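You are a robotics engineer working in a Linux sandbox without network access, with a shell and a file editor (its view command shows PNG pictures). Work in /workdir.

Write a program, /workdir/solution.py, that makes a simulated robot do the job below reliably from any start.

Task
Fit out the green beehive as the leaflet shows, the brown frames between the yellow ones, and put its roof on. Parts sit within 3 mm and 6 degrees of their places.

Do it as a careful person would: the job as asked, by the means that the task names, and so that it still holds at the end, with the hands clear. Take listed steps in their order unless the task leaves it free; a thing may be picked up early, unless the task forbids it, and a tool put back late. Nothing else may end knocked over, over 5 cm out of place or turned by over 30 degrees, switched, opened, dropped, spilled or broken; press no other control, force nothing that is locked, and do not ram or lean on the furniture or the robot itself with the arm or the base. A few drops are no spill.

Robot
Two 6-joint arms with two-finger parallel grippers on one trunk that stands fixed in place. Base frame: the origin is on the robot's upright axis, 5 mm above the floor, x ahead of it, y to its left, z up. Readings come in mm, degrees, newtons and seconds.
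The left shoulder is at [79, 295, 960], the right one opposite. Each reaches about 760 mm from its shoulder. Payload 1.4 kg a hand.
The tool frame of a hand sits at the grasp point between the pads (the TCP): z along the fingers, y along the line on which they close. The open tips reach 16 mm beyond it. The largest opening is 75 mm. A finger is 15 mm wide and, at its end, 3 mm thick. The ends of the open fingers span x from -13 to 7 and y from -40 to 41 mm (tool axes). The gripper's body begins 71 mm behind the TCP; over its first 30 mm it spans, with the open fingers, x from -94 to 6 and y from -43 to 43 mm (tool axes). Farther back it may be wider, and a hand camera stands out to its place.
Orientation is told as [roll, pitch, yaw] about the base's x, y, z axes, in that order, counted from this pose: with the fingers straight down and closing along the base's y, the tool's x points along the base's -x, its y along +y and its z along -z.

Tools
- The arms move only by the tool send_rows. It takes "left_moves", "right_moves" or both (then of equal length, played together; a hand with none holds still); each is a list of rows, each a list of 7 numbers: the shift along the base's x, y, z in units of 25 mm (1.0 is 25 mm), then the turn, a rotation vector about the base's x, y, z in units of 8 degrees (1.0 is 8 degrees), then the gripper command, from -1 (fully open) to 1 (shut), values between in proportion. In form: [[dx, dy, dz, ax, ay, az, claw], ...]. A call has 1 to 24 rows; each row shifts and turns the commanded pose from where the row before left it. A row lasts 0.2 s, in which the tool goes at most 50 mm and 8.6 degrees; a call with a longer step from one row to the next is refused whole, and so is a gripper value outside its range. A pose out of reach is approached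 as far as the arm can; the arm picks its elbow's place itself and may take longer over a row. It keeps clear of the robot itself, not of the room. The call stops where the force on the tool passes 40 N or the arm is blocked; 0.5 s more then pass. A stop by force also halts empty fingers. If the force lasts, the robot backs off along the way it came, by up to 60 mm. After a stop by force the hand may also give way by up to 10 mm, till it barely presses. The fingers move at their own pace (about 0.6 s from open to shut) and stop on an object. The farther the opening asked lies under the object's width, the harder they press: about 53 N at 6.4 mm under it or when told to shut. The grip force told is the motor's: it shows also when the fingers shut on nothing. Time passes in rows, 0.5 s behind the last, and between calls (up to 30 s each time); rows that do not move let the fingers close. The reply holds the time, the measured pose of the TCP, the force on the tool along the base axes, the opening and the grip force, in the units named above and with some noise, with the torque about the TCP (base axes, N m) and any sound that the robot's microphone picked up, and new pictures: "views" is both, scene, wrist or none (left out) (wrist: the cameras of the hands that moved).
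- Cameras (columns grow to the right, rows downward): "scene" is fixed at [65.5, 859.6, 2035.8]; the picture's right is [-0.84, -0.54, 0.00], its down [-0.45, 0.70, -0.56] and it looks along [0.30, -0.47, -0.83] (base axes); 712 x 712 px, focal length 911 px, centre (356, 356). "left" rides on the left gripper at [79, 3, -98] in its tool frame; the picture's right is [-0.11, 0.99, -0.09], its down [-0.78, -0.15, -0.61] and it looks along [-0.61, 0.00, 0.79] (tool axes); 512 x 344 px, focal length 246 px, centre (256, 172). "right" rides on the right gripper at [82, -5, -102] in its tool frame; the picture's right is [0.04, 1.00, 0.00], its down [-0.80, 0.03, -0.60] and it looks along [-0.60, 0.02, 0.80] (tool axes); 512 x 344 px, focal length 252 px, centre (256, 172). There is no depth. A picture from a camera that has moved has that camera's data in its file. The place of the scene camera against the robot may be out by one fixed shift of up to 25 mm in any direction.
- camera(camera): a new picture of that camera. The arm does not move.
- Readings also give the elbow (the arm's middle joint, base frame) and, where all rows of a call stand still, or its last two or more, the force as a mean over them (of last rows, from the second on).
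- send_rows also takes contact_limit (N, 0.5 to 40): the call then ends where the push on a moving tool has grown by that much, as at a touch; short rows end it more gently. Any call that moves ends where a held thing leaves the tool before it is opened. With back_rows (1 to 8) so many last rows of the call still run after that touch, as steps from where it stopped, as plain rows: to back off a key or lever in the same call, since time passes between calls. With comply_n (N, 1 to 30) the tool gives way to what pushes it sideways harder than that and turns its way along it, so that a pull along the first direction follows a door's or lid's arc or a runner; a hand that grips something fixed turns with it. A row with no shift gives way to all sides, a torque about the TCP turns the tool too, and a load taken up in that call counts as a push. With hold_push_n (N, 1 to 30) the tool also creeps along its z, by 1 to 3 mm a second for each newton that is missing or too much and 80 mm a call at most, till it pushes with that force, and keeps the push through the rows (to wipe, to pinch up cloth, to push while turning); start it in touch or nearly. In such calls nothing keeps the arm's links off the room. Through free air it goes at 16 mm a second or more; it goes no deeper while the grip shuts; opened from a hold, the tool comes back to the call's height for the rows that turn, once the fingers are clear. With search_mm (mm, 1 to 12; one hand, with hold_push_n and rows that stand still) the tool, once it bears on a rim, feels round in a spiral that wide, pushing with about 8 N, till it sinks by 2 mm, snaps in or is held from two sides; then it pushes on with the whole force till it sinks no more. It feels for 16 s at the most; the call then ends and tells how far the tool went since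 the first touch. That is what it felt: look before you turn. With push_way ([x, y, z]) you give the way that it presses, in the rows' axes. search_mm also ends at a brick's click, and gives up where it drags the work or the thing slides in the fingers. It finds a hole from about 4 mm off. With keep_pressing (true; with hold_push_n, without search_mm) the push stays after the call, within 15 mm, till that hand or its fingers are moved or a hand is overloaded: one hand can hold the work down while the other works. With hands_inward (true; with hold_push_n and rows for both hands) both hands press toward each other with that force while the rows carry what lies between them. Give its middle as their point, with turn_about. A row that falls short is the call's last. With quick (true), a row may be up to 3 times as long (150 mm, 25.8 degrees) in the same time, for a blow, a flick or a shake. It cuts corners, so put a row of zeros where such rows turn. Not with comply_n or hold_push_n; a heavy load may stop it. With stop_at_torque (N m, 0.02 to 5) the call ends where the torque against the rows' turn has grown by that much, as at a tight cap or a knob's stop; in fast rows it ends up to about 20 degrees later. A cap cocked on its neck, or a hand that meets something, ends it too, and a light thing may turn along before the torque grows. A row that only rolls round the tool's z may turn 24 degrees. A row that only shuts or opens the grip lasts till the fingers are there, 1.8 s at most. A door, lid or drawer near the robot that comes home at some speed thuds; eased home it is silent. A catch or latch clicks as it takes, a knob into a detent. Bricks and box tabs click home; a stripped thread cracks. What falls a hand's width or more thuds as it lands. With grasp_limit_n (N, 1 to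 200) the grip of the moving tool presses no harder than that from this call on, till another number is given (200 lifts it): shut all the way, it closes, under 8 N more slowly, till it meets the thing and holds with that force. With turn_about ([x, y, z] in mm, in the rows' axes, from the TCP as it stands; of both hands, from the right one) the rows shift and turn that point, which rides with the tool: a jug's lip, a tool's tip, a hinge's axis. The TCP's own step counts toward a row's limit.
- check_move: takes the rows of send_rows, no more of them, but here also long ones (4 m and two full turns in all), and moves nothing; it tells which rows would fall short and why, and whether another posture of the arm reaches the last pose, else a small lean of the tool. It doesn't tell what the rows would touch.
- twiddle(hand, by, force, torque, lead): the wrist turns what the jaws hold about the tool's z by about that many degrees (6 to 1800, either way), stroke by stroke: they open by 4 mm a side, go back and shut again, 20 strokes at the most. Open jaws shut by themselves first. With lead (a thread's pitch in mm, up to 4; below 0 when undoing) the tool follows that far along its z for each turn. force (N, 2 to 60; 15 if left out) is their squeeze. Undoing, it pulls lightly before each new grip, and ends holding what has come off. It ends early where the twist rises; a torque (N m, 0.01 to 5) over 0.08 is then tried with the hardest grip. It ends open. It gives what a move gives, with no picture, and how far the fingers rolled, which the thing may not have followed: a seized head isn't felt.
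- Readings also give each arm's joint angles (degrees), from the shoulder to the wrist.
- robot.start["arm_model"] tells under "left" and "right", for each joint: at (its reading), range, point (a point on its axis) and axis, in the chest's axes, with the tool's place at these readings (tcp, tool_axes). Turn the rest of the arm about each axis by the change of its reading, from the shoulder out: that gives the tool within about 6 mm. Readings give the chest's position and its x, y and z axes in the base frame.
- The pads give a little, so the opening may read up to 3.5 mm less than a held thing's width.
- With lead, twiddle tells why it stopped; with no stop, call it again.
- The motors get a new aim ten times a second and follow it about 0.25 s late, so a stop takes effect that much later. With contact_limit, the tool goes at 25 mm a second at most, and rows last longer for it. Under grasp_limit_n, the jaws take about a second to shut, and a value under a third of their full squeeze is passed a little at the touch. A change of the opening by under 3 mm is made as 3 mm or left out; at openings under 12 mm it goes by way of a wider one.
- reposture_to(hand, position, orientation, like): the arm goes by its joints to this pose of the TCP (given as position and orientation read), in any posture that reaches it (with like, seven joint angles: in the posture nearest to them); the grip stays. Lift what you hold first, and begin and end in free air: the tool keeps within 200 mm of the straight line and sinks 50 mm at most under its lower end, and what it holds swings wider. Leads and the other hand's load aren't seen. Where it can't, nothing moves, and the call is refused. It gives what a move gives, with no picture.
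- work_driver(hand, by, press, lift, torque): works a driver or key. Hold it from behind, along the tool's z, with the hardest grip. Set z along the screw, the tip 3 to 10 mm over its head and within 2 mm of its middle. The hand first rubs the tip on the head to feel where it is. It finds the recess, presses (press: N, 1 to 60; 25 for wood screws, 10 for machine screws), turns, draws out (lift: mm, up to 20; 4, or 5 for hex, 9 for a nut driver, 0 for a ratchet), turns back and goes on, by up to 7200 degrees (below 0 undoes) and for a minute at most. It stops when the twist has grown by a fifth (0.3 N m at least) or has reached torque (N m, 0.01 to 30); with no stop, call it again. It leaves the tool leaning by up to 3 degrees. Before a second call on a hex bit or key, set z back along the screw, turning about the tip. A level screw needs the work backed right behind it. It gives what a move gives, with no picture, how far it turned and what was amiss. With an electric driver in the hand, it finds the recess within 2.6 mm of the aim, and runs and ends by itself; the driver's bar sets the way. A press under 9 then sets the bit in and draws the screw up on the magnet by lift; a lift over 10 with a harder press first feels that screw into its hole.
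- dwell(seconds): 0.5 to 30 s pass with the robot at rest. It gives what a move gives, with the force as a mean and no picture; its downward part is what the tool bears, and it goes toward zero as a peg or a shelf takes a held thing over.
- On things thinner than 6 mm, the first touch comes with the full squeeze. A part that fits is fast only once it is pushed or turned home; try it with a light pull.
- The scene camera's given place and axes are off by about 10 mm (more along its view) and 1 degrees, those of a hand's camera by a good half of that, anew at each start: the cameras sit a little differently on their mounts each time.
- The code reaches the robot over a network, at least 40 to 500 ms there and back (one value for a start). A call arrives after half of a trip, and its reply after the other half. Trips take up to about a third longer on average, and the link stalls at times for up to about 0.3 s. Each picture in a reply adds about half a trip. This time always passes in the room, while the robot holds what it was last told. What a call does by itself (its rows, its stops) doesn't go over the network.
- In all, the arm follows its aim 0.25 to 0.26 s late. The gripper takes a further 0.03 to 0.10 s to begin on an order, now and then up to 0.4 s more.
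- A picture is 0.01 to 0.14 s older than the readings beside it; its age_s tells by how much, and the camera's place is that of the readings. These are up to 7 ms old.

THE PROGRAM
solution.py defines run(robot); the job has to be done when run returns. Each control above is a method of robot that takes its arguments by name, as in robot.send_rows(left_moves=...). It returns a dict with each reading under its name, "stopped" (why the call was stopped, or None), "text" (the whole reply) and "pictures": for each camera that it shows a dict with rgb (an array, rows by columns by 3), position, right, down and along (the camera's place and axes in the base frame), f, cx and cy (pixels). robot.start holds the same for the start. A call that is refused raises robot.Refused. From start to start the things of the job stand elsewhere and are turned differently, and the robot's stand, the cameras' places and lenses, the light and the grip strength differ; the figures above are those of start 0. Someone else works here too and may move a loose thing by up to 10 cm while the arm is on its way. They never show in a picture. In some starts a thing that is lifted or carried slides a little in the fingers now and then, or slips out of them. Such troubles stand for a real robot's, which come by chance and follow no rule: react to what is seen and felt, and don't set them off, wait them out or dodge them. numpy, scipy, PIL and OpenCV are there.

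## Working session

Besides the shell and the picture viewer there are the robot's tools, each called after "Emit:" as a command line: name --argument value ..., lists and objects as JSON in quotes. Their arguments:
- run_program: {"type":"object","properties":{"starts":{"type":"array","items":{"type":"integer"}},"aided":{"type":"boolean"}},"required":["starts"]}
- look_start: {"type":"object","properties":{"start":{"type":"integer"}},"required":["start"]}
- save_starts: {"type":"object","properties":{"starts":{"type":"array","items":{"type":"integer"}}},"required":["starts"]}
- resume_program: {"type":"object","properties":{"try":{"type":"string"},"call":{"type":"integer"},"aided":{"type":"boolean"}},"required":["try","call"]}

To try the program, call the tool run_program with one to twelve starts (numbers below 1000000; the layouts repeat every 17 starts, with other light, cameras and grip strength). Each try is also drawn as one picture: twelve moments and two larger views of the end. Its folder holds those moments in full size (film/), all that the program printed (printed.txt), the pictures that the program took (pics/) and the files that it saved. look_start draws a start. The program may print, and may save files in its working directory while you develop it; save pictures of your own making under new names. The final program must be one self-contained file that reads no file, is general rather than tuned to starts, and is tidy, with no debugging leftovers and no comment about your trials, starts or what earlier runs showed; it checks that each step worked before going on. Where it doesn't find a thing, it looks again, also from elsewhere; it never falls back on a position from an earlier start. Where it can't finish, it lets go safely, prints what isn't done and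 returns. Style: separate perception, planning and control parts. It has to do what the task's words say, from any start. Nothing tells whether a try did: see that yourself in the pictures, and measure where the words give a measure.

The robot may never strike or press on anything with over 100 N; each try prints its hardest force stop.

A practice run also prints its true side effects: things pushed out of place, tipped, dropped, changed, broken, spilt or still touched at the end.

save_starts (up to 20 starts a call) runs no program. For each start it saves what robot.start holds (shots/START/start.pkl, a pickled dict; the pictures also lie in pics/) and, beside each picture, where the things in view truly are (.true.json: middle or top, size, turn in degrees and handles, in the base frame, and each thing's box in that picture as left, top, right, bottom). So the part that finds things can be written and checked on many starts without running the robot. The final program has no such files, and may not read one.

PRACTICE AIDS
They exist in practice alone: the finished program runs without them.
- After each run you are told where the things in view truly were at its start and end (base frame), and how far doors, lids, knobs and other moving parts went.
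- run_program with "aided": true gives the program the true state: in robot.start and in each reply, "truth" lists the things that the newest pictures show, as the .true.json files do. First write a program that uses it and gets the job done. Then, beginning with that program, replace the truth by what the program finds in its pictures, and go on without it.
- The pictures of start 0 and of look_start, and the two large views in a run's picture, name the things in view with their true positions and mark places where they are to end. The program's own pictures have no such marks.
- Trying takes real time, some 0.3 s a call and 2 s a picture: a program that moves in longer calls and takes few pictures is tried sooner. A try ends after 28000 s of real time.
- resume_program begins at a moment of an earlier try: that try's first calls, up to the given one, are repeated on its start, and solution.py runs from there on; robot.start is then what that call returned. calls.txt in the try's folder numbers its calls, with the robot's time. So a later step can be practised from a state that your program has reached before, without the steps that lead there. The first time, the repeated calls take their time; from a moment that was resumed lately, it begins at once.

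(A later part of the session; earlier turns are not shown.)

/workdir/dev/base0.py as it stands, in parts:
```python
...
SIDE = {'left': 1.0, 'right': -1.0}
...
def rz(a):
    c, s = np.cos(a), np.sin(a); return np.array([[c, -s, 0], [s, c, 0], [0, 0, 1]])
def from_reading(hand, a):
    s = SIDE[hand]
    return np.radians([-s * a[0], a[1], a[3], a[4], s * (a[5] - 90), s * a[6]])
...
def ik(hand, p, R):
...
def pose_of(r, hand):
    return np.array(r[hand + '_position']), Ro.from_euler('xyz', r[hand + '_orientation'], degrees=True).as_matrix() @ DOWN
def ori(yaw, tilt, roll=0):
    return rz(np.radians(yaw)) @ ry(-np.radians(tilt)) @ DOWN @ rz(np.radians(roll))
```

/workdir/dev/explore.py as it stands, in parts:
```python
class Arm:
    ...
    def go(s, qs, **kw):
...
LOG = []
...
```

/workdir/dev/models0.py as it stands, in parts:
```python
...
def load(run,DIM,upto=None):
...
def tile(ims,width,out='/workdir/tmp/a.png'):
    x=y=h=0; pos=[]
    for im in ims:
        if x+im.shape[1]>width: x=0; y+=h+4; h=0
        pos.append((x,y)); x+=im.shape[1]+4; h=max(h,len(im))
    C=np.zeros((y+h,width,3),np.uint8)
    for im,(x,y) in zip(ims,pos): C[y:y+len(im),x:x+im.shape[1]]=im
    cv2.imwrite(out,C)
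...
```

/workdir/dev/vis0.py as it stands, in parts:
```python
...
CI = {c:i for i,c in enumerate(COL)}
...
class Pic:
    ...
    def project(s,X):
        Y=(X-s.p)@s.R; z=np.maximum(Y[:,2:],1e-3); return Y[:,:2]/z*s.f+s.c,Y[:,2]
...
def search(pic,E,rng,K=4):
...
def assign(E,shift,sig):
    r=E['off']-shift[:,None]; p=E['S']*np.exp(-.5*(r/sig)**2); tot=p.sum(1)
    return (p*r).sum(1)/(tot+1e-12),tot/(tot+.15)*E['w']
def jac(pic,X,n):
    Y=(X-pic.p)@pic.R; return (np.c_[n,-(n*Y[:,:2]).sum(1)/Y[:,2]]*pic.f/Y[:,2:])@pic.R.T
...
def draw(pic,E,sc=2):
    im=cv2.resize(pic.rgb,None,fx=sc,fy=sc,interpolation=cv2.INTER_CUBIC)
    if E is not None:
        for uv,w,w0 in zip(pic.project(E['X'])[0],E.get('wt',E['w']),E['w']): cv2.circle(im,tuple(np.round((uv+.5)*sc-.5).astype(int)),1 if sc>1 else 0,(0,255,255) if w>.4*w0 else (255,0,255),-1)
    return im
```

```bash
cd /workdir; cat dev/collect2.py | sed -n 130,191p; cat dev/mont.py; cat tmp/k4.py; ls runs/005_start2 runs/005_start2/film; ls shots/0 shots/0/pics; python -c "
import json;d=json.load(open('shots/0/pics/000_scene.true.json'));print(json.dumps(d)[:5000])"
```

```text
    e = dict(r['pictures'][cam]); e['cam'] = cam; e['tag'] = tag
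    rr = arms[cam].r if cam in arms else robot.dwell(seconds=0.5)
    e['read'] = {k: v for k, v in rr.items() if k not in ('pictures', 'text', 'truth')}
    e['cmd'] = {h: a.q.copy() for h, a in arms.items()}; e['truth'] = r.get('truth')
    LOG.append(e)
    return e
def run(robot):
    rng = np.random.default_rng(2)
    arms = {h: Arm(robot, h) for h in SIDE}
    T = robot.start['truth']
    table = min(t['foot_top_z'][0] for t in T)
    boxes = []
    for t in T:
        c, R, s = np.array(t['centre']), rz(np.radians(t['yaw'])), np.array(t['size']) / 2
        if t['name'] == 'hive box':
            boxes += [(c + R @ [0, 17, 0], R, s - [0, 17, 0]), (c - [0, 0, 45], R, s - [0, 0, 45])]
        else: boxes.append((c, R, s + (8 if 'frame' in t['name'] else 0)))
    roof = [t for t in T if t['name'] == 'hive roof'][0]
    boxes.append((np.array([roof['centre'][0] + 350, roof['centre'][1] - 50, 850]), np.eye(3), np.array([130, 300, 150])))
    park = {h: ik(h, np.array([300, 520 * SIDE[h], 1020.]), ori(40 * SIDE[h], 15)) for h in SIDE}
    for h in SIDE:
        arms[h].go([park[h]]); snap(robot, arms, h, 'fingers'); arms[h].claw = 1; arms[h].go([park[h]] * 4); snap(robot, arms, h, 'fingers')
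    snap(robot, arms, 'scene', 'scene')
    jobs = []
    for t in T:
        n = t['name']; c = np.array(t['centre']); R = rz(np.radians(t['yaw'])); s = np.array(t['size'])
        h = 'left' if c[1] > -60 else 'right'
        if n == 'hive box':
            for hh in SIDE:
                jobs += [(hh, n, c, 450, 6), (hh, n, c, 330, 4), (hh, 'front', c + R @ [-45, -65, -45], 165, 7), (hh, 'vent', c + R @ [60, -55, -45], 165, 4),
                         (hh, 'top', c + R @ [0, 20, 70], 230, 3), (hh, 'ledge', c + R @ [-60 * SIDE[hh], -45, 65], 140, 3)]
        elif n in ('honey frame', 'brood frame'): jobs += [(h, n, c + [0, 0, 25], 230, 3)]
        elif n in ('cell plug', 'feed bung', 'landing board'): jobs += [(h, n, c, 150, 3)]
    def visit(h, jobs):
        arm = arms[h]; oh = 'left' if h == 'right' else 'right'
        other = spheres(oh, arms[oh].q) + [0, 0, 0, 25]
        free = lambda q: clearance(h, q, boxes, other, table) > 14
        for hh, n, c, dist, cnt in jobs:
            if hh != h: continue
            cands = []
            for k in range(4000):
                az, el, roll = rng.uniform(-np.pi, np.pi), rng.uniform(-1 if n == 'grip' else 0.25, 1.55), rng.uniform(-3, 3)
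                q = ik(h, *view_pose(arm, c, dist * rng.uniform(0.85, 1.1), az, el, roll, rng.uniform(60, 100)))
                if q is not None and clearance(h, q, boxes, other, table) > 18:
                    cands.append((q, np.array([np.cos(el) * np.cos(az), np.cos(el) * np.sin(az), 1.5 * el])))
            if not cands: print('no view', n); continue
            ch = [max(cands, key=lambda a: a[1][2])]
            while len(ch) < cnt: ch.append(max(cands, key=lambda a: min(np.linalg.norm(a[1] - b[1]) for b in ch)))
            for q, d in ch:
                path = plan(arm, q, free, rng)
                if path is None or not arm.ok(path): print('no path', n); continue
                arm.go(path); snap(robot, arms, h, n)
        for k in range(10):
            path = plan(arm, park[h], free, rng)
            if path is not None and arm.ok(path): break
        arm.go(path)
    for h in SIDE: visit(h, jobs)
    arms['left'].claw = -1
    q = ik('left', np.array([380, 60, 1060.]), ori(-40, 35))
    arms['left'].go([q]); p, R = fk('left', q)
    visit('right', [('right', 'grip', p + R @ [-30, 0, -60], 300, 8)])
    pickle.dump(dict(log=LOG, truth=T, checks=CHECKS), open('log.pkl', 'wb'))
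import pickle, sys, cv2, numpy as np
def mont(L, idx, cols=4, sc=1, out='/workdir/tmp/a.png', flip=True):
    ims=[]
    for i in idx:
        im=L[i]['rgb'][:,:,::-1].copy()
        if im.shape[0]!=344: im=cv2.resize(im,(512,344))
        elif flip: im=im[::-1,::-1].copy()
        if sc!=1: im=cv2.resize(im,None,fx=sc,fy=sc,interpolation=cv2.INTER_CUBIC if sc>1 else cv2.INTER_AREA)
        cv2.putText(im,f"{i} {L[i].get('tag','')}",(5,18),0,0.6,(0,255,255),2); ims.append(im)
    while len(ims)%cols: ims.append(ims[0]*0)
    cv2.imwrite(out,np.vstack([np.hstack(ims[k:k+cols]) for k in range(0,len(ims),cols)]))
if __name__=='__main__':
    L=pickle.load(open(sys.argv[1]+'/log.pkl','rb'))['log']
    mont(L,eval(sys.argv[2]),int(sys.argv[3]),float(sys.argv[4]))
def crops(items, cols, size=440, out='/workdir/tmp/a.png'):
    ims=[]
    for rgb,x,y,r,lab in items:
        im=rgb[::-1,::-1,::-1] if rgb.shape[0]==344 else rgb[:,:,::-1]
        M=np.array([[size/2/r,0,size/2-x*size/2/r],[0,size/2/r,size/2-y*size/2/r]])
        c=cv2.warpAffine(np.ascontiguousarray(im),M,(size,size),flags=cv2.INTER_CUBIC)
        cv2.putText(c,str(lab),(5,18),0,0.6,(0,255,255),2); ims.append(c)
    while len(ims)%cols: ims.append(ims[0]*0)
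    cv2.imwrite(out,np.vstack([np.hstack(ims[k:k+cols]) for k in range(0,len(ims),cols)]))
import sys; sys.path.insert(0,'/workdir/dev'); sys.path.insert(0,'/workdir/tmp')
from k3 import *
base=['mount','off','shift','tilt','comp']
for D in data:
    for r in D['rows']:
        J=r['cols']['off']/3; lag=np.clip(np.degrees(r['cmd']-r['q'])/.1,-1,1)
        if np.abs(r['cmd']-r['q']).max()>.06: lag*=0
        r['cols']['lash2']=J*lag[:,None]*.3
        r['cols']['lashlin']=J*np.clip(np.degrees(r['cmd']-r['q']),-1,1)[:,None]*.3*np.abs(lag).max()
        r['cols']['mountbig']=r['cols']['mount']*3
for ex in ([],['lash'],['lash2'],['lashlin'],['lash','glash'],['lash','glash','twist'],['lash','glash','link'],['lash','glash','ecc'],['lash','glash','gain']):
    print(ex,np.array([fit(D,base+ex)[:2] for D in data]).T.ravel())
for D in data:
    c,m,o,raw=fit(D,base+['lash','glash'])
    print(D['run'],D['h'],'off',o['off']*3,'mount',o['mount']*[4,4,4,.5,.5,.5],'shift',o['shift']*5,'tilt',o['tilt'],'\n     comp',o['comp']*[.1,.1,.6,.6],'lash',o['lash']*.3,'glash',o['glash']*.3)
runs/005_start2:
calls.txt
film
film.png
log.pkl
pics
printed.txt
solution.py

runs/005_start2/film:
00_0s.png
01_18s.png
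02_46s.png
03_70s.png
04_97s.png
05_124s.png
06_173s.png
07_217s.png
08_268s.png
09_340s.png
10_425s.png
11_514s.png
shots/0:
pics
start.pkl

shots/0/pics:
000_left.json
000_left.png
000_left.true.json
000_right.json
000_right.png
000_right.true.json
000_scene.json
000_scene.png
000_scene.true.json
{"time_s": 0.0, "things": [{"name": "hive box", "centre": [517.0, 131.0, 809.0], "size": [254.0, 178.0, 148.0], "yaw": -81.0, "tilt": 0, "foot_top_z": [735.0, 883.0], "box": [277, 246, 414, 444]}, {"name": "honey frame", "centre": [744.0, -174.0, 810.0], "size": [19.0, 128.0, 110.0], "yaw": -49.0, "tilt": 0, "foot_top_z": [756.0, 865.0], "box": [315, 149, 387, 203]}, {"name": "brood frame", "centre": [667.0, -84.0, 810.0], "size": [19.0, 128.0, 110.0], "yaw": 131.0, "tilt": 0, "foot_top_z": [756.0, 865.0], "box": [322, 196, 397, 252]}, {"name": "brood frame", "centre": [693.0, -114.0, 810.0], "size": [19.0, 128.0, 110.0], "yaw": -49.0, "tilt": 0, "foot_top_z": [756.0, 865.0], "box": [320, 180, 393, 235]}, {"name": "honey frame", "centre": [770.0, -204.0, 810.0], "size": [19.0, 128.0, 110.0], "yaw": -49.0, "tilt": 0, "foot_top_z": [756.0, 865.0], "box": [313, 135, 383, 172]}, {"name": "queen excluder", "centre": [719.0, -144.0, 805.0], "size": [12.0, 128.0, 121.0], "yaw": 131.0, "tilt": 0, "foot_top_z": [744.0, 865.0], "box": [317, 166, 390, 201]}, {"name": "syrup feeder", "centre": [315.0, 261.0, 778.0], "size": [50.0, 128.0, 87.0], "yaw": -166.0, "tilt": 0, "foot_top_z": [735.0, 822.0], "box": [403, 427, 457, 524]}, {"name": "cork float", "centre": [387.0, 362.0, 774.0], "size": [40.0, 95.0, 79.0], "yaw": -70.0, "tilt": 0, "foot_top_z": [735.0, 814.0], "box": [320, 491, 386, 535]}, {"name": "crown board", "centre": [502.0, -210.0, 748.0], "size": [237.0, 128.0, 27.0], "yaw":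 -85.0, "tilt": 0, "foot_top_z": [735.0, 762.0], "box": [456, 192, 527, 305]}, {"name": "cell plug", "centre": [358.0, 66.0, 748.0], "size": [32.0, 32.0, 26.0], "yaw": -65.0, "tilt": 0, "foot_top_z": [735.0, 761.0], "box": [456, 372, 477, 394]}, {"name": "feed bung", "centre": [371.0, 12.0, 748.0], "size": [41.0, 41.0, 26.0], "yaw": -106.0, "tilt": 0, "foot_top_z": [735.0, 761.0], "box": [463, 344, 488, 370]}, {"name": "hive roof", "centre": [384.0, 508.0, 767.0], "size": [271.0, 163.0, 64.0], "yaw": 0.0, "tilt": 0, "foot_top_z": [735.0, 799.0], "box": [186, 495, 410, 698]}, {"name": "entrance slide", "centre": [567.0, 350.0, 772.0], "size": [41.0, 25.0, 62.0], "yaw": -8.0, "tilt": 1, "foot_top_z": [741.0, 803.0], "box": [244, 425, 268, 460]}, {"name": "vent slide", "centre": [511.0, 360.0, 772.0], "size": [41.0, 25.0, 62.0], "yaw": 152.0, "tilt": 1, "foot_top_z": [741.0, 803.0], "box": [276, 442, 300, 478]}, {"name": "landing board", "centre": [340.0, 141.0, 746.0], "size": [72.0, 54.0, 23.0], "yaw": -91.0, "tilt": 0, "foot_top_z": [735.0, 758.0], "box": [427, 401, 478, 448]}, {"name": "slide holder", "centre": [538.0, 360.0, 750.0], "size": [122.0, 51.0, 29.0], "yaw": -8.0, "tilt": 0, "foot_top_z": [735.0, 764.0], "box": [235, 436, 313, 501]}]}
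```

View /workdir/start0/pics/000_scene.png

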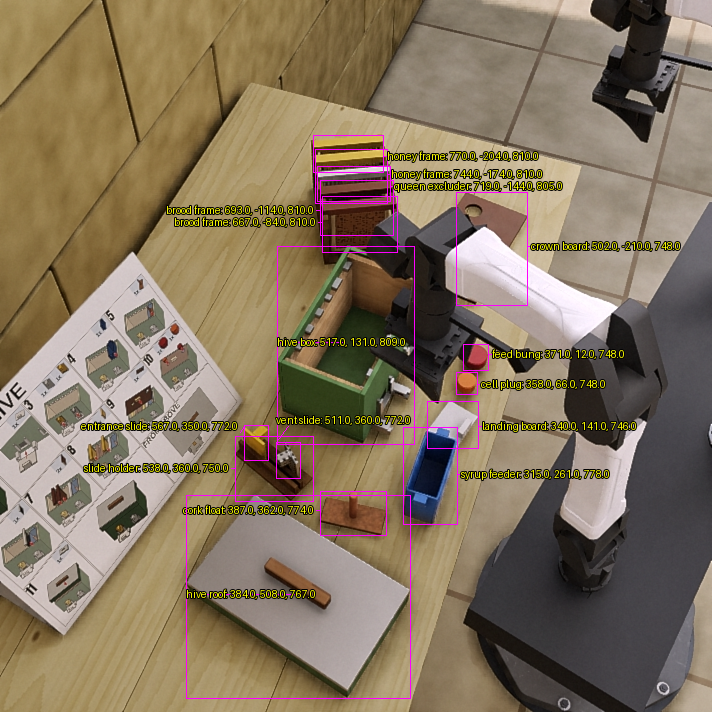

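```bash
cd /workdir; python dev/mont.py runs/005_start2 "[0,1,2,3,5,8,12,16,20]" 3 1
```

```text
(no output)
```

View /workdir/tmp/a.png

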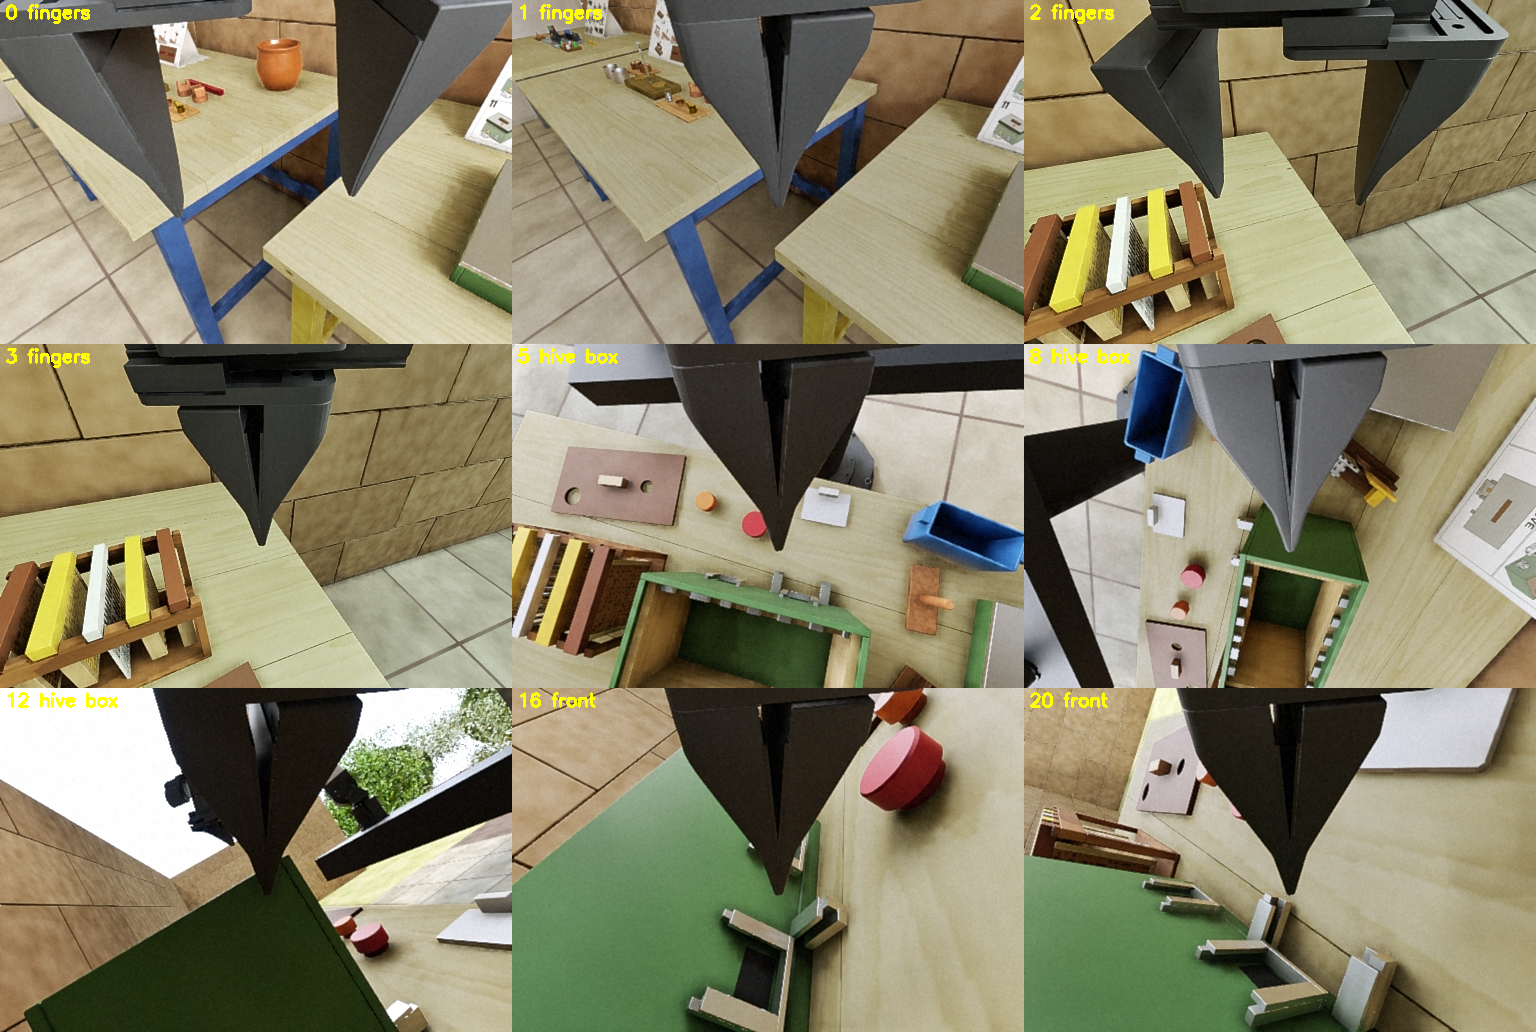

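```bash
cd /workdir; cat > tmp/m1.py <<'E'
import sys; sys.path.insert(0,'/workdir/dev')
from base0 import *
for s in range(17):
    r=pickle.load(open(f'shots/{s}/start.pkl','rb'))
    out=[]
    for h in SIDE:
        p,R=pose_of(r,h); c=r['pictures'][h]
        cp=R.T@(np.array(c['position'])-p); cR=R.T@np.array([c['right'],c['down'],c['along']]).T
        out.append(f"{np.round(cp)} pitch {np.degrees(np.arctan2(-cR[0,2],cR[2,2])):.0f} f {c['f']:.0f} {c['rgb'].shape[:2]}")
    print(s,*out)
E
python tmp/m1.py
```

```text
0 [ 80.   3. -97.] pitch 38 f 246 (344, 512) [  82.   -5. -102.] pitch 37 f 252 (344, 512)
1 [  84.   12. -103.] pitch 34 f 237 (344, 512) [  83.   -4. -101.] pitch 33 f 269 (344, 512)
2 [ 75.  13. -98.] pitch 40 f 274 (344, 512) [ 77.  -7. -98.] pitch 39 f 248 (344, 512)
3 [  85.    3. -103.] pitch 33 f 253 (344, 512) [  80.   -6. -104.] pitch 39 f 240 (344, 512)
4 [  89.    3. -104.] pitch 39 f 237 (344, 512) [  83.   -7. -104.] pitch 37 f 246 (344, 512)
5 [  81.   13. -103.] pitch 33 f 266 (344, 512) [  87.   -9. -102.] pitch 37 f 278 (344, 512)
6 [  80.    8. -103.] pitch 36 f 267 (344, 512) [  85.   -7. -100.] pitch 34 f 277 (344, 512)
7 [ 78.   1. -98.] pitch 34 f 229 (344, 512) [  75.   -0. -100.] pitch 36 f 263 (344, 512)
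8 [ 84.   3. -99.] pitch 33 f 238 (344, 512) [  80.   -5. -101.] pitch 34 f 235 (344, 512)
9 [  82.    2. -103.] pitch 34 f 231 (344, 512) [  80.   -8. -100.] pitch 38 f 272 (344, 512)
10 [ 77.  13. -98.] pitch 36 f 227 (344, 512) [  82.   -6. -102.] pitch 42 f 265 (344, 512)
11 [ 85.   1. -98.] pitch 40 f 226 (344, 512) [  82.  -10. -101.] pitch 39 f 265 (344, 512)
12 [ 86.   3. -98.] pitch 35 f 226 (344, 512) [  78.   -8. -104.] pitch 40 f 222 (344, 512)
13 [  80.    9. -102.] pitch 39 f 271 (344, 512) [  84.   -2. -103.] pitch 41 f 247 (344, 512)
14 [  82.   14. -104.] pitch 39 f 221 (344, 512) [  84.  -12. -101.] pitch 42 f 232 (344, 512)
15 [  82.    6. -101.] pitch 39 f 278 (344, 512) [ 76. -11. -91.] pitch 34 f 265 (344, 512)
16 [  81.   12. -100.] pitch 34 f 242 (344, 512) [  78.   -1. -102.] pitch 37 f 239 (344, 512)
```

```bash
cd /workdir; cat > tmp/m2.py <<'E'
import sys; sys.path.insert(0,'/workdir/dev')
from base0 import *
import cv2
ims=[]
for s,h in [(0,'left'),(3,'right'),(8,'left'),(12,'right'),(14,'left'),(16,'right')]:
    r=pickle.load(open(f'shots/{s}/start.pkl','rb'))
    im=r['pictures'][h]['rgb'][::-1,::-1,::-1][:240]
    im=(255*(im/255)**.6).astype(np.uint8)
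    ims.append(cv2.resize(im,None,fx=1.7,fy=1.7,interpolation=cv2.INTER_CUBIC))
cv2.imwrite('tmp/a.png',np.vstack([np.hstack(ims[k:k+2]) for k in (0,2,4)]))
E
python tmp/m2.py
```

```text
(no output)
```

View /workdir/tmp/a.png

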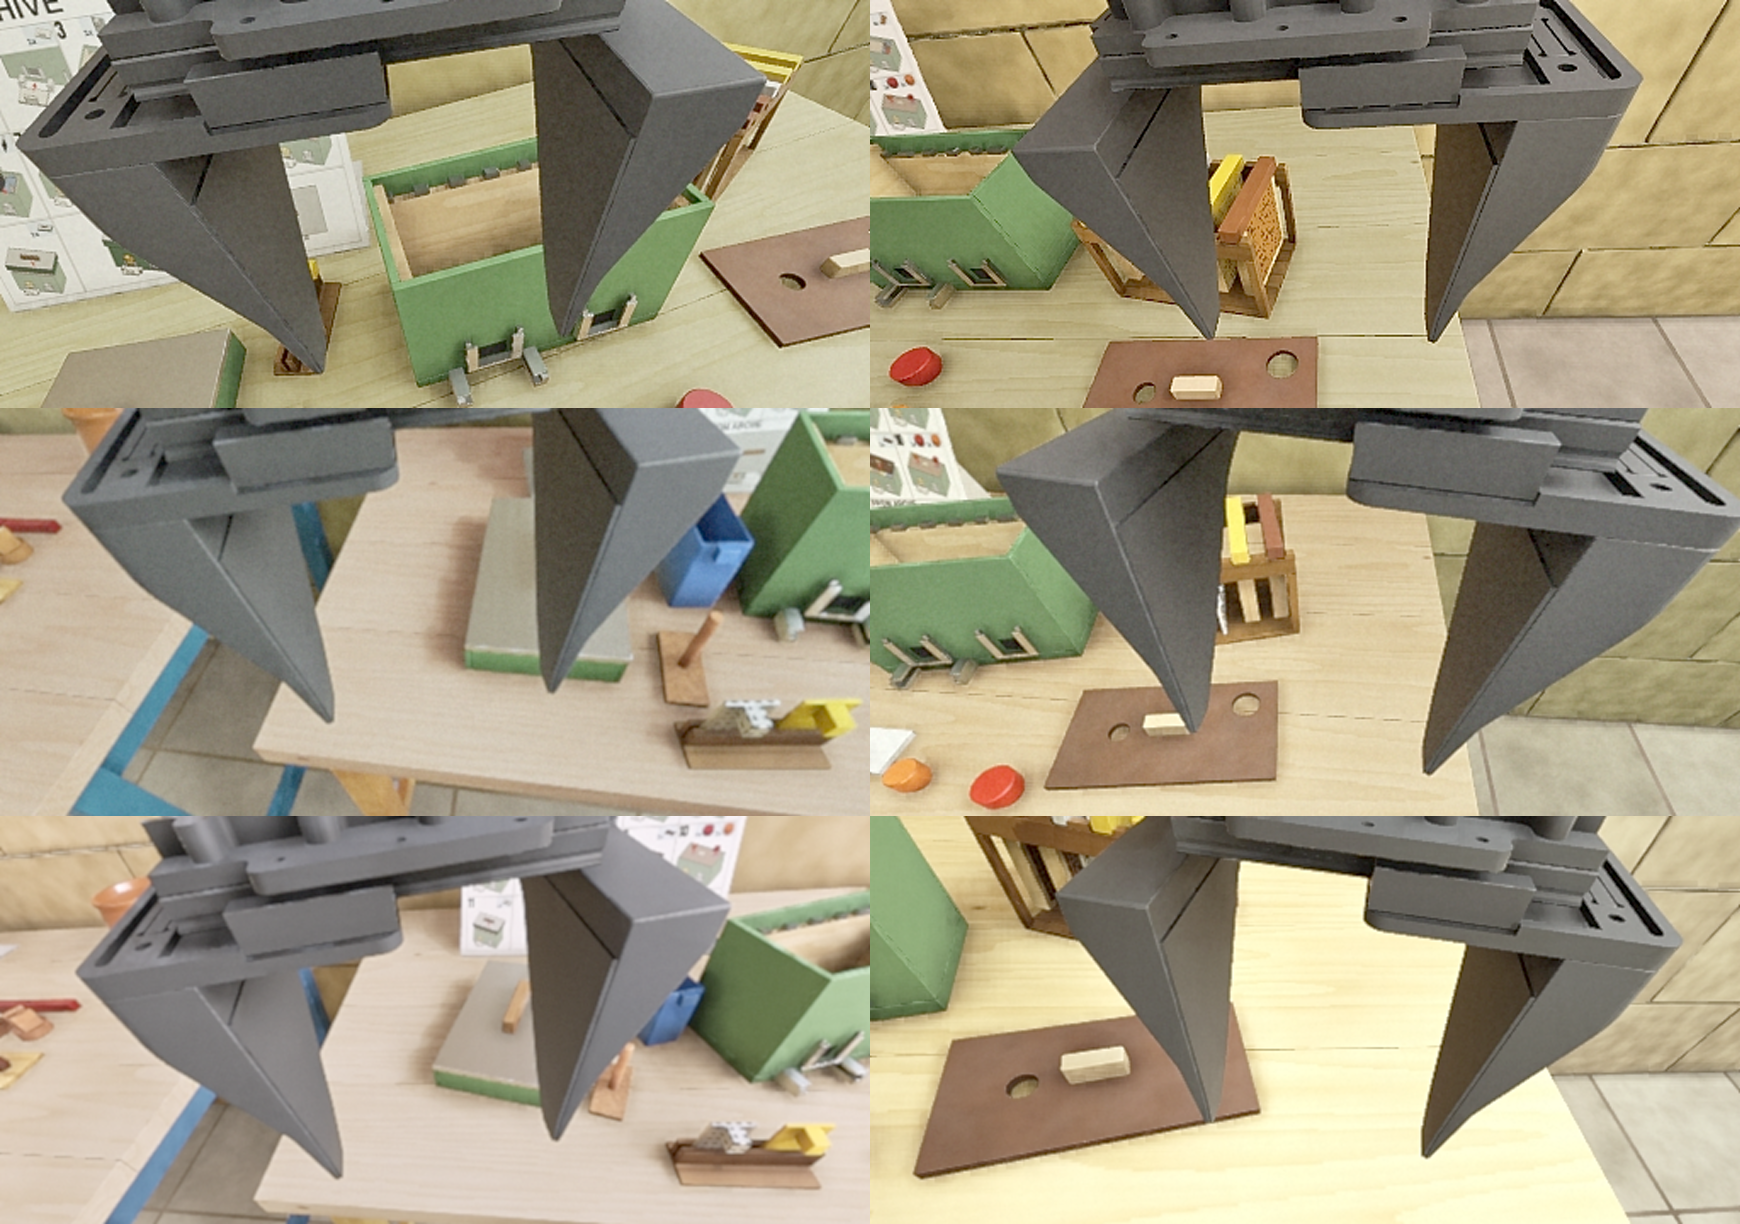

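```bash
cd /workdir; cat > dev/fing.py <<'E'
import sys; sys.path.insert(0,'/workdir/dev')
from vis0 import *
from models0 import tile
Z=np.array([16,8,0,-10,-20,-30,-40,-50.])
TH=np.array([2.5,4.5,7,10,14,18,22,24.]); XB=np.array([-7,-11,-16,-24,-33,-44,-57,-80.]); XF=np.full(8,6.0)
def curves(par,gap):
    th,xb,xf,yi=par[:8],par[8:16],par[16:24],par[24:32]; tip=par[32]
    z=Z.copy(); z[0]=tip
    P=[];T=[];S=[]
    for s in (-1,1):
        out=np.c_[xf,s*(gap/2+th),z][::-1]; inn=np.c_[xb,s*(gap/2+yi),z][:7]
        C=np.vstack([out,[[xf[0],s*gap/2,tip]],inn]) if gap>40 else np.vstack([out,[[xf[0],s*gap/2,tip]]])
        for k,(a,b) in enumerate(zip(C[:-1],C[1:])):
            n=2 if k==7 else 5
            for t in (np.arange(n)+.5)/n: P.append(a+(b-a)*t); T.append((b-a)/np.linalg.norm(b-a)*s)
    return np.array(P),np.array(T)
def local(c,p,R):
    e=dict(c); e['position']=R.T@(np.array(c['position'])-p)
    for k in('right','down','along'): e[k]=R.T@np.array(c[k])
    return Pic(e)
sets=[]
import glob
for f in sorted(glob.glob('shots/*/start.pkl')):
    r=pickle.load(open(f,'rb'))
    for h in SIDE: sets.append([(local(r['pictures'][h],*pose_of(r,h)),75.)])
for run in ('005_start2','005_start13','005_start7'):
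    L=pickle.load(open(f'runs/{run}/log.pkl','rb'))['log']
    for h in SIDE:
        g=[(local(e,*pose_of(e['read'],h)),e['read'][h+'_finger_gap']) for e in L if e['cam']==h and e['tag']=='fingers']
        e=dict([e for e in L if e['cam']==h][3]); e['rgb']=np.median([e['rgb'] for e in L if e['cam']==h][2:22],0).astype(np.uint8)
        g.append((local(e,*pose_of(e['read'],h)),e['read'][h+'_finger_gap'])); print([x[1] for x in g]); sets.append(g)
par=np.r_[TH,XB,XF,np.zeros(8),16]; par0=par.copy()
def meas(pic,gap,rng):
    X,T=curves(par,gap); uv=pic.project(X)[0]; t=pic.project(X+T)[0]-uv; t/=np.linalg.norm(t,axis=1)[:,None]
    n=np.c_[-t[:,1],t[:,0]]
    E=dict(X=X,uv=uv,n=n,w=((uv>4).all(1)&(uv<pic.size-5).all(1))*1.,ca=np.full(len(X),0),cb=np.full(len(X),CI['robot']))
    return search(pic,E,rng)
Pr=np.diag([1/7**2]*3+[1/.008**2]*3)
def fit(g,ranges):
    p0=g[0][0]
    for rng in ranges:
        Es=[meas(p,gap,rng) for p,gap in g]
        for sig in np.geomspace(rng*.6,max(.7,rng*.1),8):
            H=0;b=0;out=[]
            for (pic,gap),E in zip(g,Es):
                r,w=assign(E,((pic.project(E['X'])[0]-E['uv'])*E['n']).sum(1),sig); gg=jac(pic,E['X'],E['n']); J=-np.c_[gg,np.cross(E['X']-pic.p,gg)]; W=w/sig**2*.3
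                H=H+J.T@(J*W[:,None]); b=b+J.T@(W*r); E['wt']=w; out.append((J,gg,W,r,gap,E,pic))
            x=np.r_[p0.p-p0.p0,Ro.from_matrix(p0.R@p0.R0.T).as_rotvec()]; d=np.linalg.solve(H+Pr,b-Pr@x)
            p,R=p0.p+d[:3],Ro.from_rotvec(d[3:]).as_matrix()@p0.R
            for pic,_ in g: pic.p,pic.R=p,R
    return out,x
sd=np.r_[np.full(8,4.),np.full(8,5.),np.full(8,2.),.2,.2,.3,.5,1,1,2,2,2]
for it in range(14):
    HH=np.diag(1/sd**2); bb=-HH@(par-par0); xs=[]; ims=[]; q=[]
    for g in sets:
        out,x=fit(g,(45,20,8) if it<3 else (5,) if it<8 else (3,)); xs.append(x); A=np.zeros((39,39)); A[:6,:6]=Pr; b=np.zeros(39); b[:6]=-Pr@x
        for J,gg,W,r,gap,E,pic in out:
            X=curves(par,gap)[0]; Jp=np.array([((curves(par+e*.1,gap)[0]-X)*gg).sum(1)/.1 for e in np.eye(33)]).T; F=np.c_[J,Jp]
            A+=F.T@(F*W[:,None]); b+=F.T@(W*r); ims.append(draw(pic,E,1)[::-1,::-1,::-1][:250]); q.append((E['wt'].sum()/E['w'].sum(),np.sqrt((W*r*r).sum()/W.sum())))
        K=np.linalg.solve(A[:6,:6],A[:6,6:]); HH+=A[6:,6:]-A[6:,:6]@K; bb+=b[6:]-K.T@b[:6]
    par=par+np.linalg.solve(HH,bb); print(it,np.mean(q,0),np.min(q,0))
print(par[:32].reshape(4,8),par[32]); xs=np.array(xs)*[1,1,1,57.3,57.3,57.3]; print(xs[::2].mean(0),xs[1::2].mean(0),xs.std(0)); print(np.corrcoef(xs[:,:3].T))
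o=np.argsort([a[0] for a in q]); tile([ims[i] for i in list(o[:8])+[-1,-2,-3,0]],1560)
E
python dev/fing.py
```

```text
[75.1, 0.0, 0.0]
[75.1, 0.0, 0.0]
[75.0, 0.0, 0.0]
[75.0, 0.0, 0.0]
[74.9, 0.0, 0.0]
[74.9, 0.0, 0.0]
0 [0.16 0.75] [0.08 0.52]
1 [0.17 0.75] [0.07 0.57]
2 [0.17 0.77] [0.09 0.6 ]
3 [0.21 0.58] [0.13 0.45]
4 [0.21 0.58] [0.12 0.41]
5 [0.21 0.58] [0.13 0.41]
6 [0.22 0.57] [0.12 0.41]
7 [0.22 0.55] [0.12 0.41]
8 [0.22 0.53] [0.13 0.37]
9 [0.22 0.52] [0.12 0.37]
10 [0.22 0.52] [0.13 0.34]
11 [0.23 0.51] [0.13 0.35]
12 [0.23 0.51] [0.13 0.36]
13 [0.23 0.52] [0.14 0.37]
[[  4.02   3.44   5.27   8.33  10.94  15.7   19.75  22.65]
 [ -9.74  -9.62 -16.13 -23.45 -30.1  -39.49 -57.1  -80.  ]
 [  4.62   4.54   5.06   4.51   5.62   4.97   5.71   4.62]
 [ -0.03  -0.01   0.15   0.11   0.31   0.69   1.12   0.  ]] 11.810915909292568
[ 0.81 -0.82  1.4   0.01 -0.    0.  ] [ 3.61  5.54  6.6  -0.01  0.09 -0.07] [7.51 7.8  7.95 0.15 0.1  0.11]
[[1.   0.05 0.28]
 [0.05 1.   0.01]
 [0.28 0.01 1.  ]]
```

View /workdir/tmp/a.png

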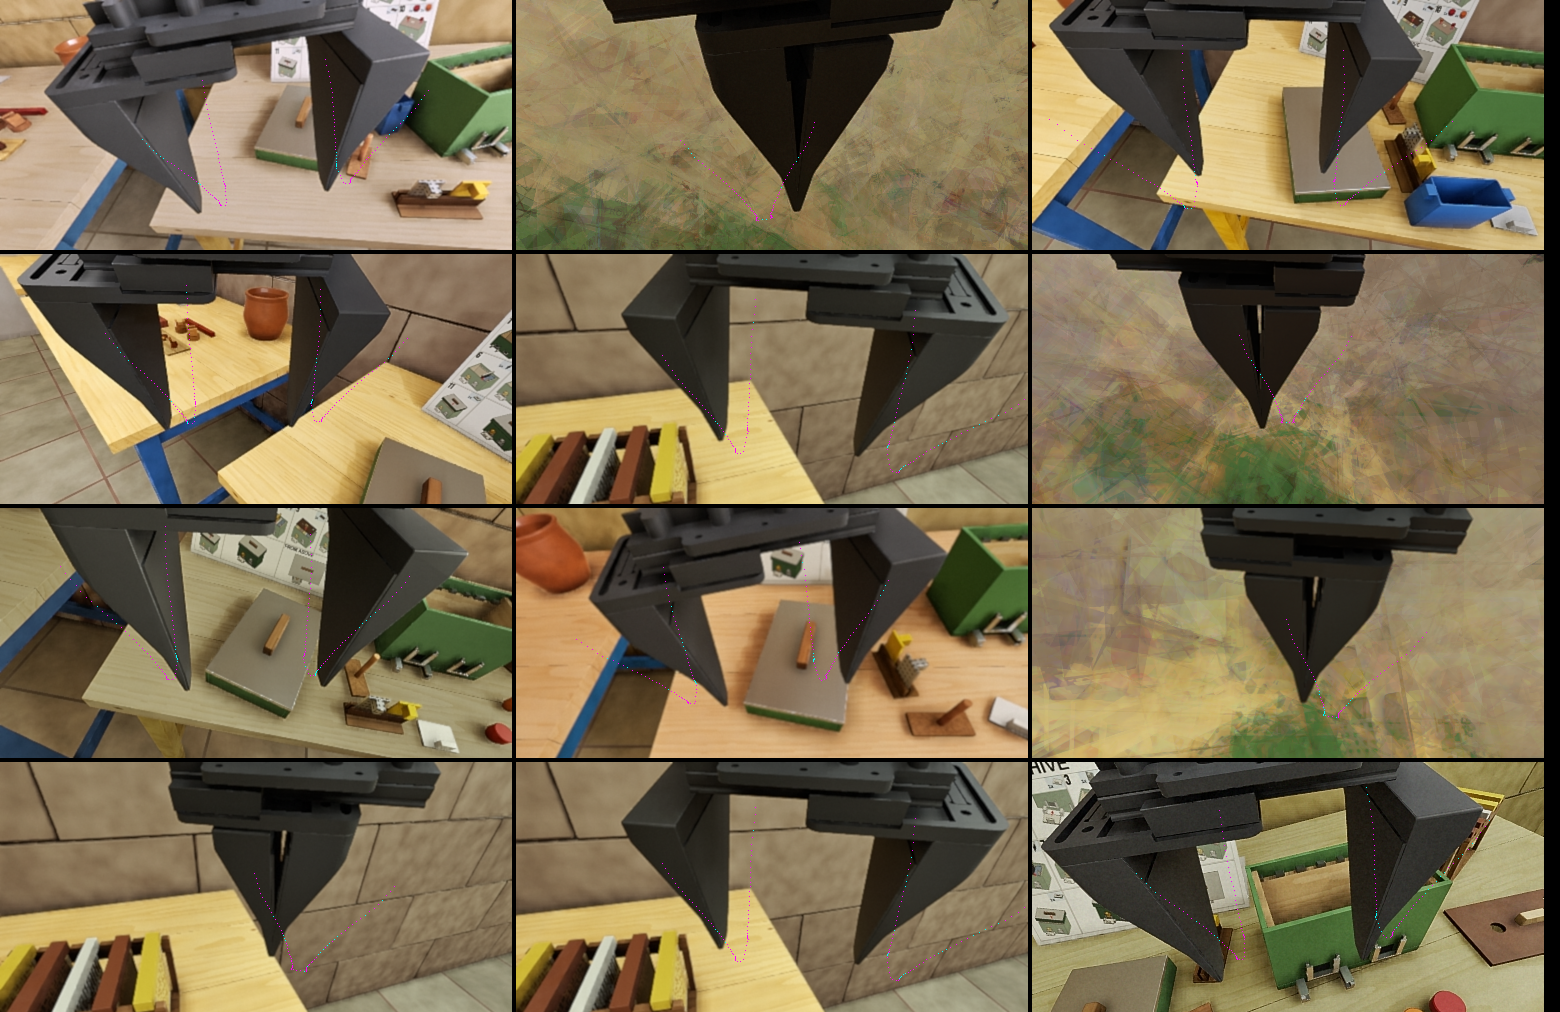

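```bash
cd /workdir; python - <<'E'
s=open('dev/fing.py').read()
s=s.replace("ca=np.full(len(X),0),cb=np.full(len(X),CI['robot'])","cb=np.full(len(X),0),ca=np.full(len(X),CI['robot'])")
s=s.replace("sd=np.r_[np.full(8,4.)","""def coarse(g):
    G=np.array(list(itertools.product(np.arange(-20,21,2.),repeat=3))); sc=0
    for pic,gap in g:
        E=meas(pic,gap,3); dark=cv2.GaussianBlur(np.log(pic.rgb.max(2)+20.),(0,0),2)
        Y=(E['X'][None]-pic.p-G[:,None])@pic.R; uv=Y[...,:2]/Y[...,2:]*pic.f+pic.c
        f=lambda u:cv2.remap(dark,u.astype(np.float32),None,cv2.INTER_LINEAR,borderMode=cv2.BORDER_REPLICATE)
        sc=sc+np.clip(f(uv+4*E['n'])-f(uv-4*E['n']),-.6,.6).mean(1)
    p=g[0][0].p+G[np.argmax(sc)]
    for pic,_ in g: pic.p=p
for g in sets: coarse(g)
sd=np.r_[np.full(8,4.)""").replace("(45,20,8) if it<3","(12,8) if it<3")
open('dev/fing.py','w').write(s)
E
python dev/fing.py
```

```text
[75.1, 0.0, 0.0]
[75.1, 0.0, 0.0]
[75.0, 0.0, 0.0]
[75.0, 0.0, 0.0]
[74.9, 0.0, 0.0]
[74.9, 0.0, 0.0]
0 [0.57 0.81] [0.17 0.64]
1 [0.65 0.65] [0.18 0.5 ]
2 [0.7 0.5] [0.24 0.33]
3 [0.75 0.36] [0.44 0.26]
4 [0.76 0.33] [0.43 0.21]
5 [0.77 0.31] [0.41 0.2 ]
6 [0.77 0.3 ] [0.4  0.21]
7 [0.77 0.3 ] [0.39 0.21]
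8 [0.77 0.29] [0.4  0.19]
9 [0.78 0.29] [0.39 0.2 ]
10 [0.78 0.28] [0.39 0.18]
11 [0.78 0.28] [0.38 0.17]
12 [0.78 0.28] [0.38 0.17]
13 [0.78 0.27] [0.38 0.18]
[[  2.16   2.77   4.49   6.15   9.89  14.    18.31  22.14]
 [ -4.73 -14.52 -20.41 -28.72 -37.59 -45.44 -55.71 -80.  ]
 [  5.44   7.19   6.76   6.88   7.14   7.29   7.22   7.24]
 [ -0.32  -0.22  -0.28   0.23   0.76   1.11   1.97   0.  ]] 17.73357778499592
[-3.72 -0.13  3.64  0.02  0.   -0.03] [ 0.85 -0.49 -0.01 -0.01 -0.02  0.02] [5.43 3.65 6.55 0.28 0.21 0.18]
[[ 1.   -0.09 -0.59]
 [-0.09  1.    0.02]
 [-0.59  0.02  1.  ]]
```

View /workdir/tmp/a.png

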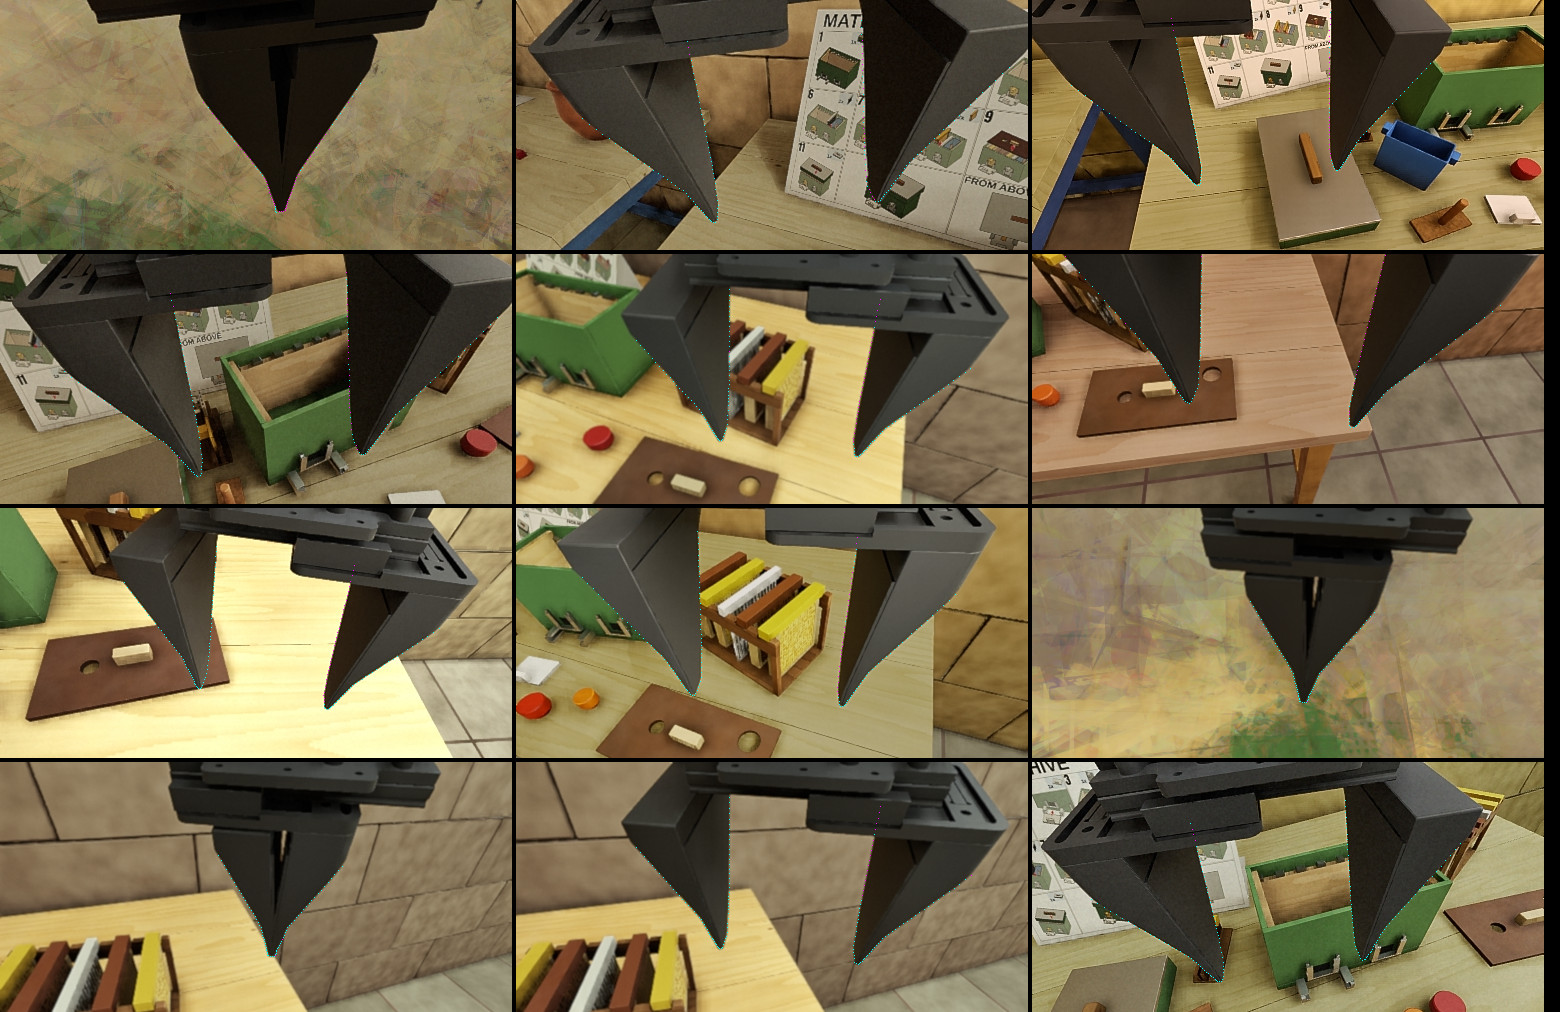

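Emit:
save_starts --starts '[17,18,19,20,21,22,23,24,25,26,27,28,29,30,31,32,33,34,35,36]'

```text
shots/17: start.pkl, pics/000_scene.true.json, pics/000_right.true.json, pics/000_left.true.json
shots/18: start.pkl, pics/000_scene.true.json, pics/000_right.true.json, pics/000_left.true.json
shots/19: start.pkl, pics/000_scene.true.json, pics/000_right.true.json, pics/000_left.true.json
shots/20: start.pkl, pics/000_scene.true.json, pics/000_right.true.json, pics/000_left.true.json
shots/21: start.pkl, pics/000_scene.true.json, pics/000_right.true.json, pics/000_left.true.json
shots/22: start.pkl, pics/000_scene.true.json, pics/000_right.true.json, pics/000_left.true.json
shots/23: start.pkl, pics/000_scene.true.json, pics/000_right.true.json, pics/000_left.true.json
shots/24: start.pkl, pics/000_scene.true.json, pics/000_right.true.json, pics/000_left.true.json
shots/25: start.pkl, pics/000_scene.true.json, pics/000_right.true.json, pics/000_left.true.json
shots/26: start.pkl, pics/000_scene.true.json, pics/000_right.true.json, pics/000_left.true.json
shots/27: start.pkl, pics/000_scene.true.json, pics/000_right.true.json, pics/000_left.true.json
shots/28: start.pkl, pics/000_scene.true.json, pics/000_right.true.json, pics/000_left.true.json
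shots/29: start.pkl, pics/000_scene.true.json, pics/000_right.true.json, pics/000_left.true.json
shots/30: start.pkl, pics/000_scene.true.json, pics/000_right.true.json, pics/000_left.true.json
shots/31: start.pkl, pics/000_scene.true.json, pics/000_right.true.json, pics/000_left.true.json
shots/32: start.pkl, pics/000_scene.true.json, pics/000_right.true.json, pics/000_left.true.json
shots/33: start.pkl, pics/000_scene.true.json, pics/000_right.true.json, pics/000_left.true.json
shots/34: start.pkl, pics/000_scene.true.json, pics/000_right.true.json, pics/000_left.true.json
shots/35: start.pkl, pics/000_scene.true.json, pics/000_right.true.json, pics/000_left.true.json
shots/36: start.pkl, pics/000_scene.true.json, pics/000_right.true.json, pics/000_left.true.json
```

```bash
cd /workdir; sed -i 's/^Z=np.array(\[16,8,0,-10/Z=np.array([16,9,0,-10/; s/XF=np.full(8,6.0)/XF=np.full(8,7.0)/; s/np.full(8,2.),.2,.2,.3,.5,1,1,2,2,2\]/2,np.full(7,.3),.05,.05,.1,.3,1,1,2,2,.3]/; s/XB=np.array(\[-7,-11,-16,-24,-33,-44/XB=np.array([-6,-13,-20,-28,-37,-45/; s/TH=np.array(\[2.5,4.5,7,10,14,18,22,24.\])/TH=np.array([2,2.8,4.5,6.2,10,14,18.3,22.])/' dev/fing.py; python dev/fing.py | tail -12
cat > dev/e1.py <<'E'
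def run(robot):
    rng=np.random.default_rng(1); LOG=[]
    h='right'; a=Arm(robot,h); a.claw=1
    def send(qs,still=0,tag='',**kw):
        rows=a.rows(qs)+[[0,0,0,0,0,0,a.claw]]*still
        r=robot.send_rows(**{h+'_moves':rows},**kw); a.r=r
        q=from_reading(h,r[h+'_joint angles'])
        LOG.append(dict(tag=tag,cmd=a.q.copy(),qs=qs,q=q,read={k:v for k,v in r.items() if k not in('pictures','truth')})); return q
    for p,o in (([420,-350,1020.],ori(0,25)),([620,-300,1000.],ori(10,55)),([330,-380,960.],ori(-40,5,0))):
        q0=ik(h,np.array(p),o); a.go([q0])
        for k in range(3):
            qt=q0+rng.normal(size=6)*.03
            send([qt],tag='plain'); send([qt],3,tag='wait')
            for amp,dec,n in ((1.6,.75,8),(2.5,.8,10)):
                qt=q0+rng.normal(size=6)*.03
                A=np.radians([.3,.8,-.5,.65,.45,.35])*amp
                send([qt]+[qt+A*(-dec)**i for i in range(n) for _ in (0,1)]+[qt],tag='dither%g'%amp)
        qt=q0.copy(); send([qt],tag='ramp')
        for d in [1]*5+[-1]*10+[1]*7:
            qt=qt+d*np.radians([.15,.3,.25,.3,.25,.2]); send([qt],tag='ramp')
    T=robot.start['truth']; c=[t for t in T if t['name']=='crown board'][0]
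    p=np.array(c['centre'])+rz(np.radians(c['yaw']))@[40,-40,0]; p[2]=c['foot_top_z'][0]+7+16
    o=ori(0,15)
    a.go([ik(h,p+[0,0,150],o),ik(h,p+[0,0,40],o)])
    for dz in list(range(35,-30,-5))+list(range(-25,30,10)):
        send([ik(h,p+[0,0,dz],o)],2,tag='press')
    send([ik(h,p+[0,0,dz],o) for dz in range(25,-30,-5)],0,tag='limit',contact_limit=5)
    send([],3,tag='after')
    r=robot.send_rows(right_moves=[[0,0,1,0,0,0,1]]*2); LOG.append(dict(tag='up50',read={k:v for k,v in r.items() if k not in('pictures','truth')}))
    pickle.dump(LOG,open('log.pkl','wb'))
E
cat dev/base0.py dev/explore.py dev/e1.py > solution.py
```

```text
10 [0.79 0.27] [0.38 0.17]
11 [0.79 0.27] [0.39 0.17]
12 [0.79 0.27] [0.39 0.17]
13 [0.79 0.27] [0.37 0.17]
[[  2.33   2.29   4.22   5.89   9.1   13.4   17.55  21.6 ]
 [ -5.66 -12.84 -20.   -27.43 -36.54 -44.15 -53.32 -80.  ]
 [  5.1    7.11   6.71   6.65   7.13   7.16   7.24   7.18]
 [ -0.08  -0.03  -0.09   0.2    0.82   1.1    1.75   0.  ]] 16.332532969499358
[-2.42  0.33  0.98 -0.03  0.02 -0.02] [ 0.52 -0.53 -0.79  0.05 -0.02  0.02] [5.19 3.65 5.83 0.25 0.23 0.21]
[[ 1.    0.03 -0.6 ]
 [ 0.03  1.   -0.05]
 [-0.6  -0.05  1.  ]]
```

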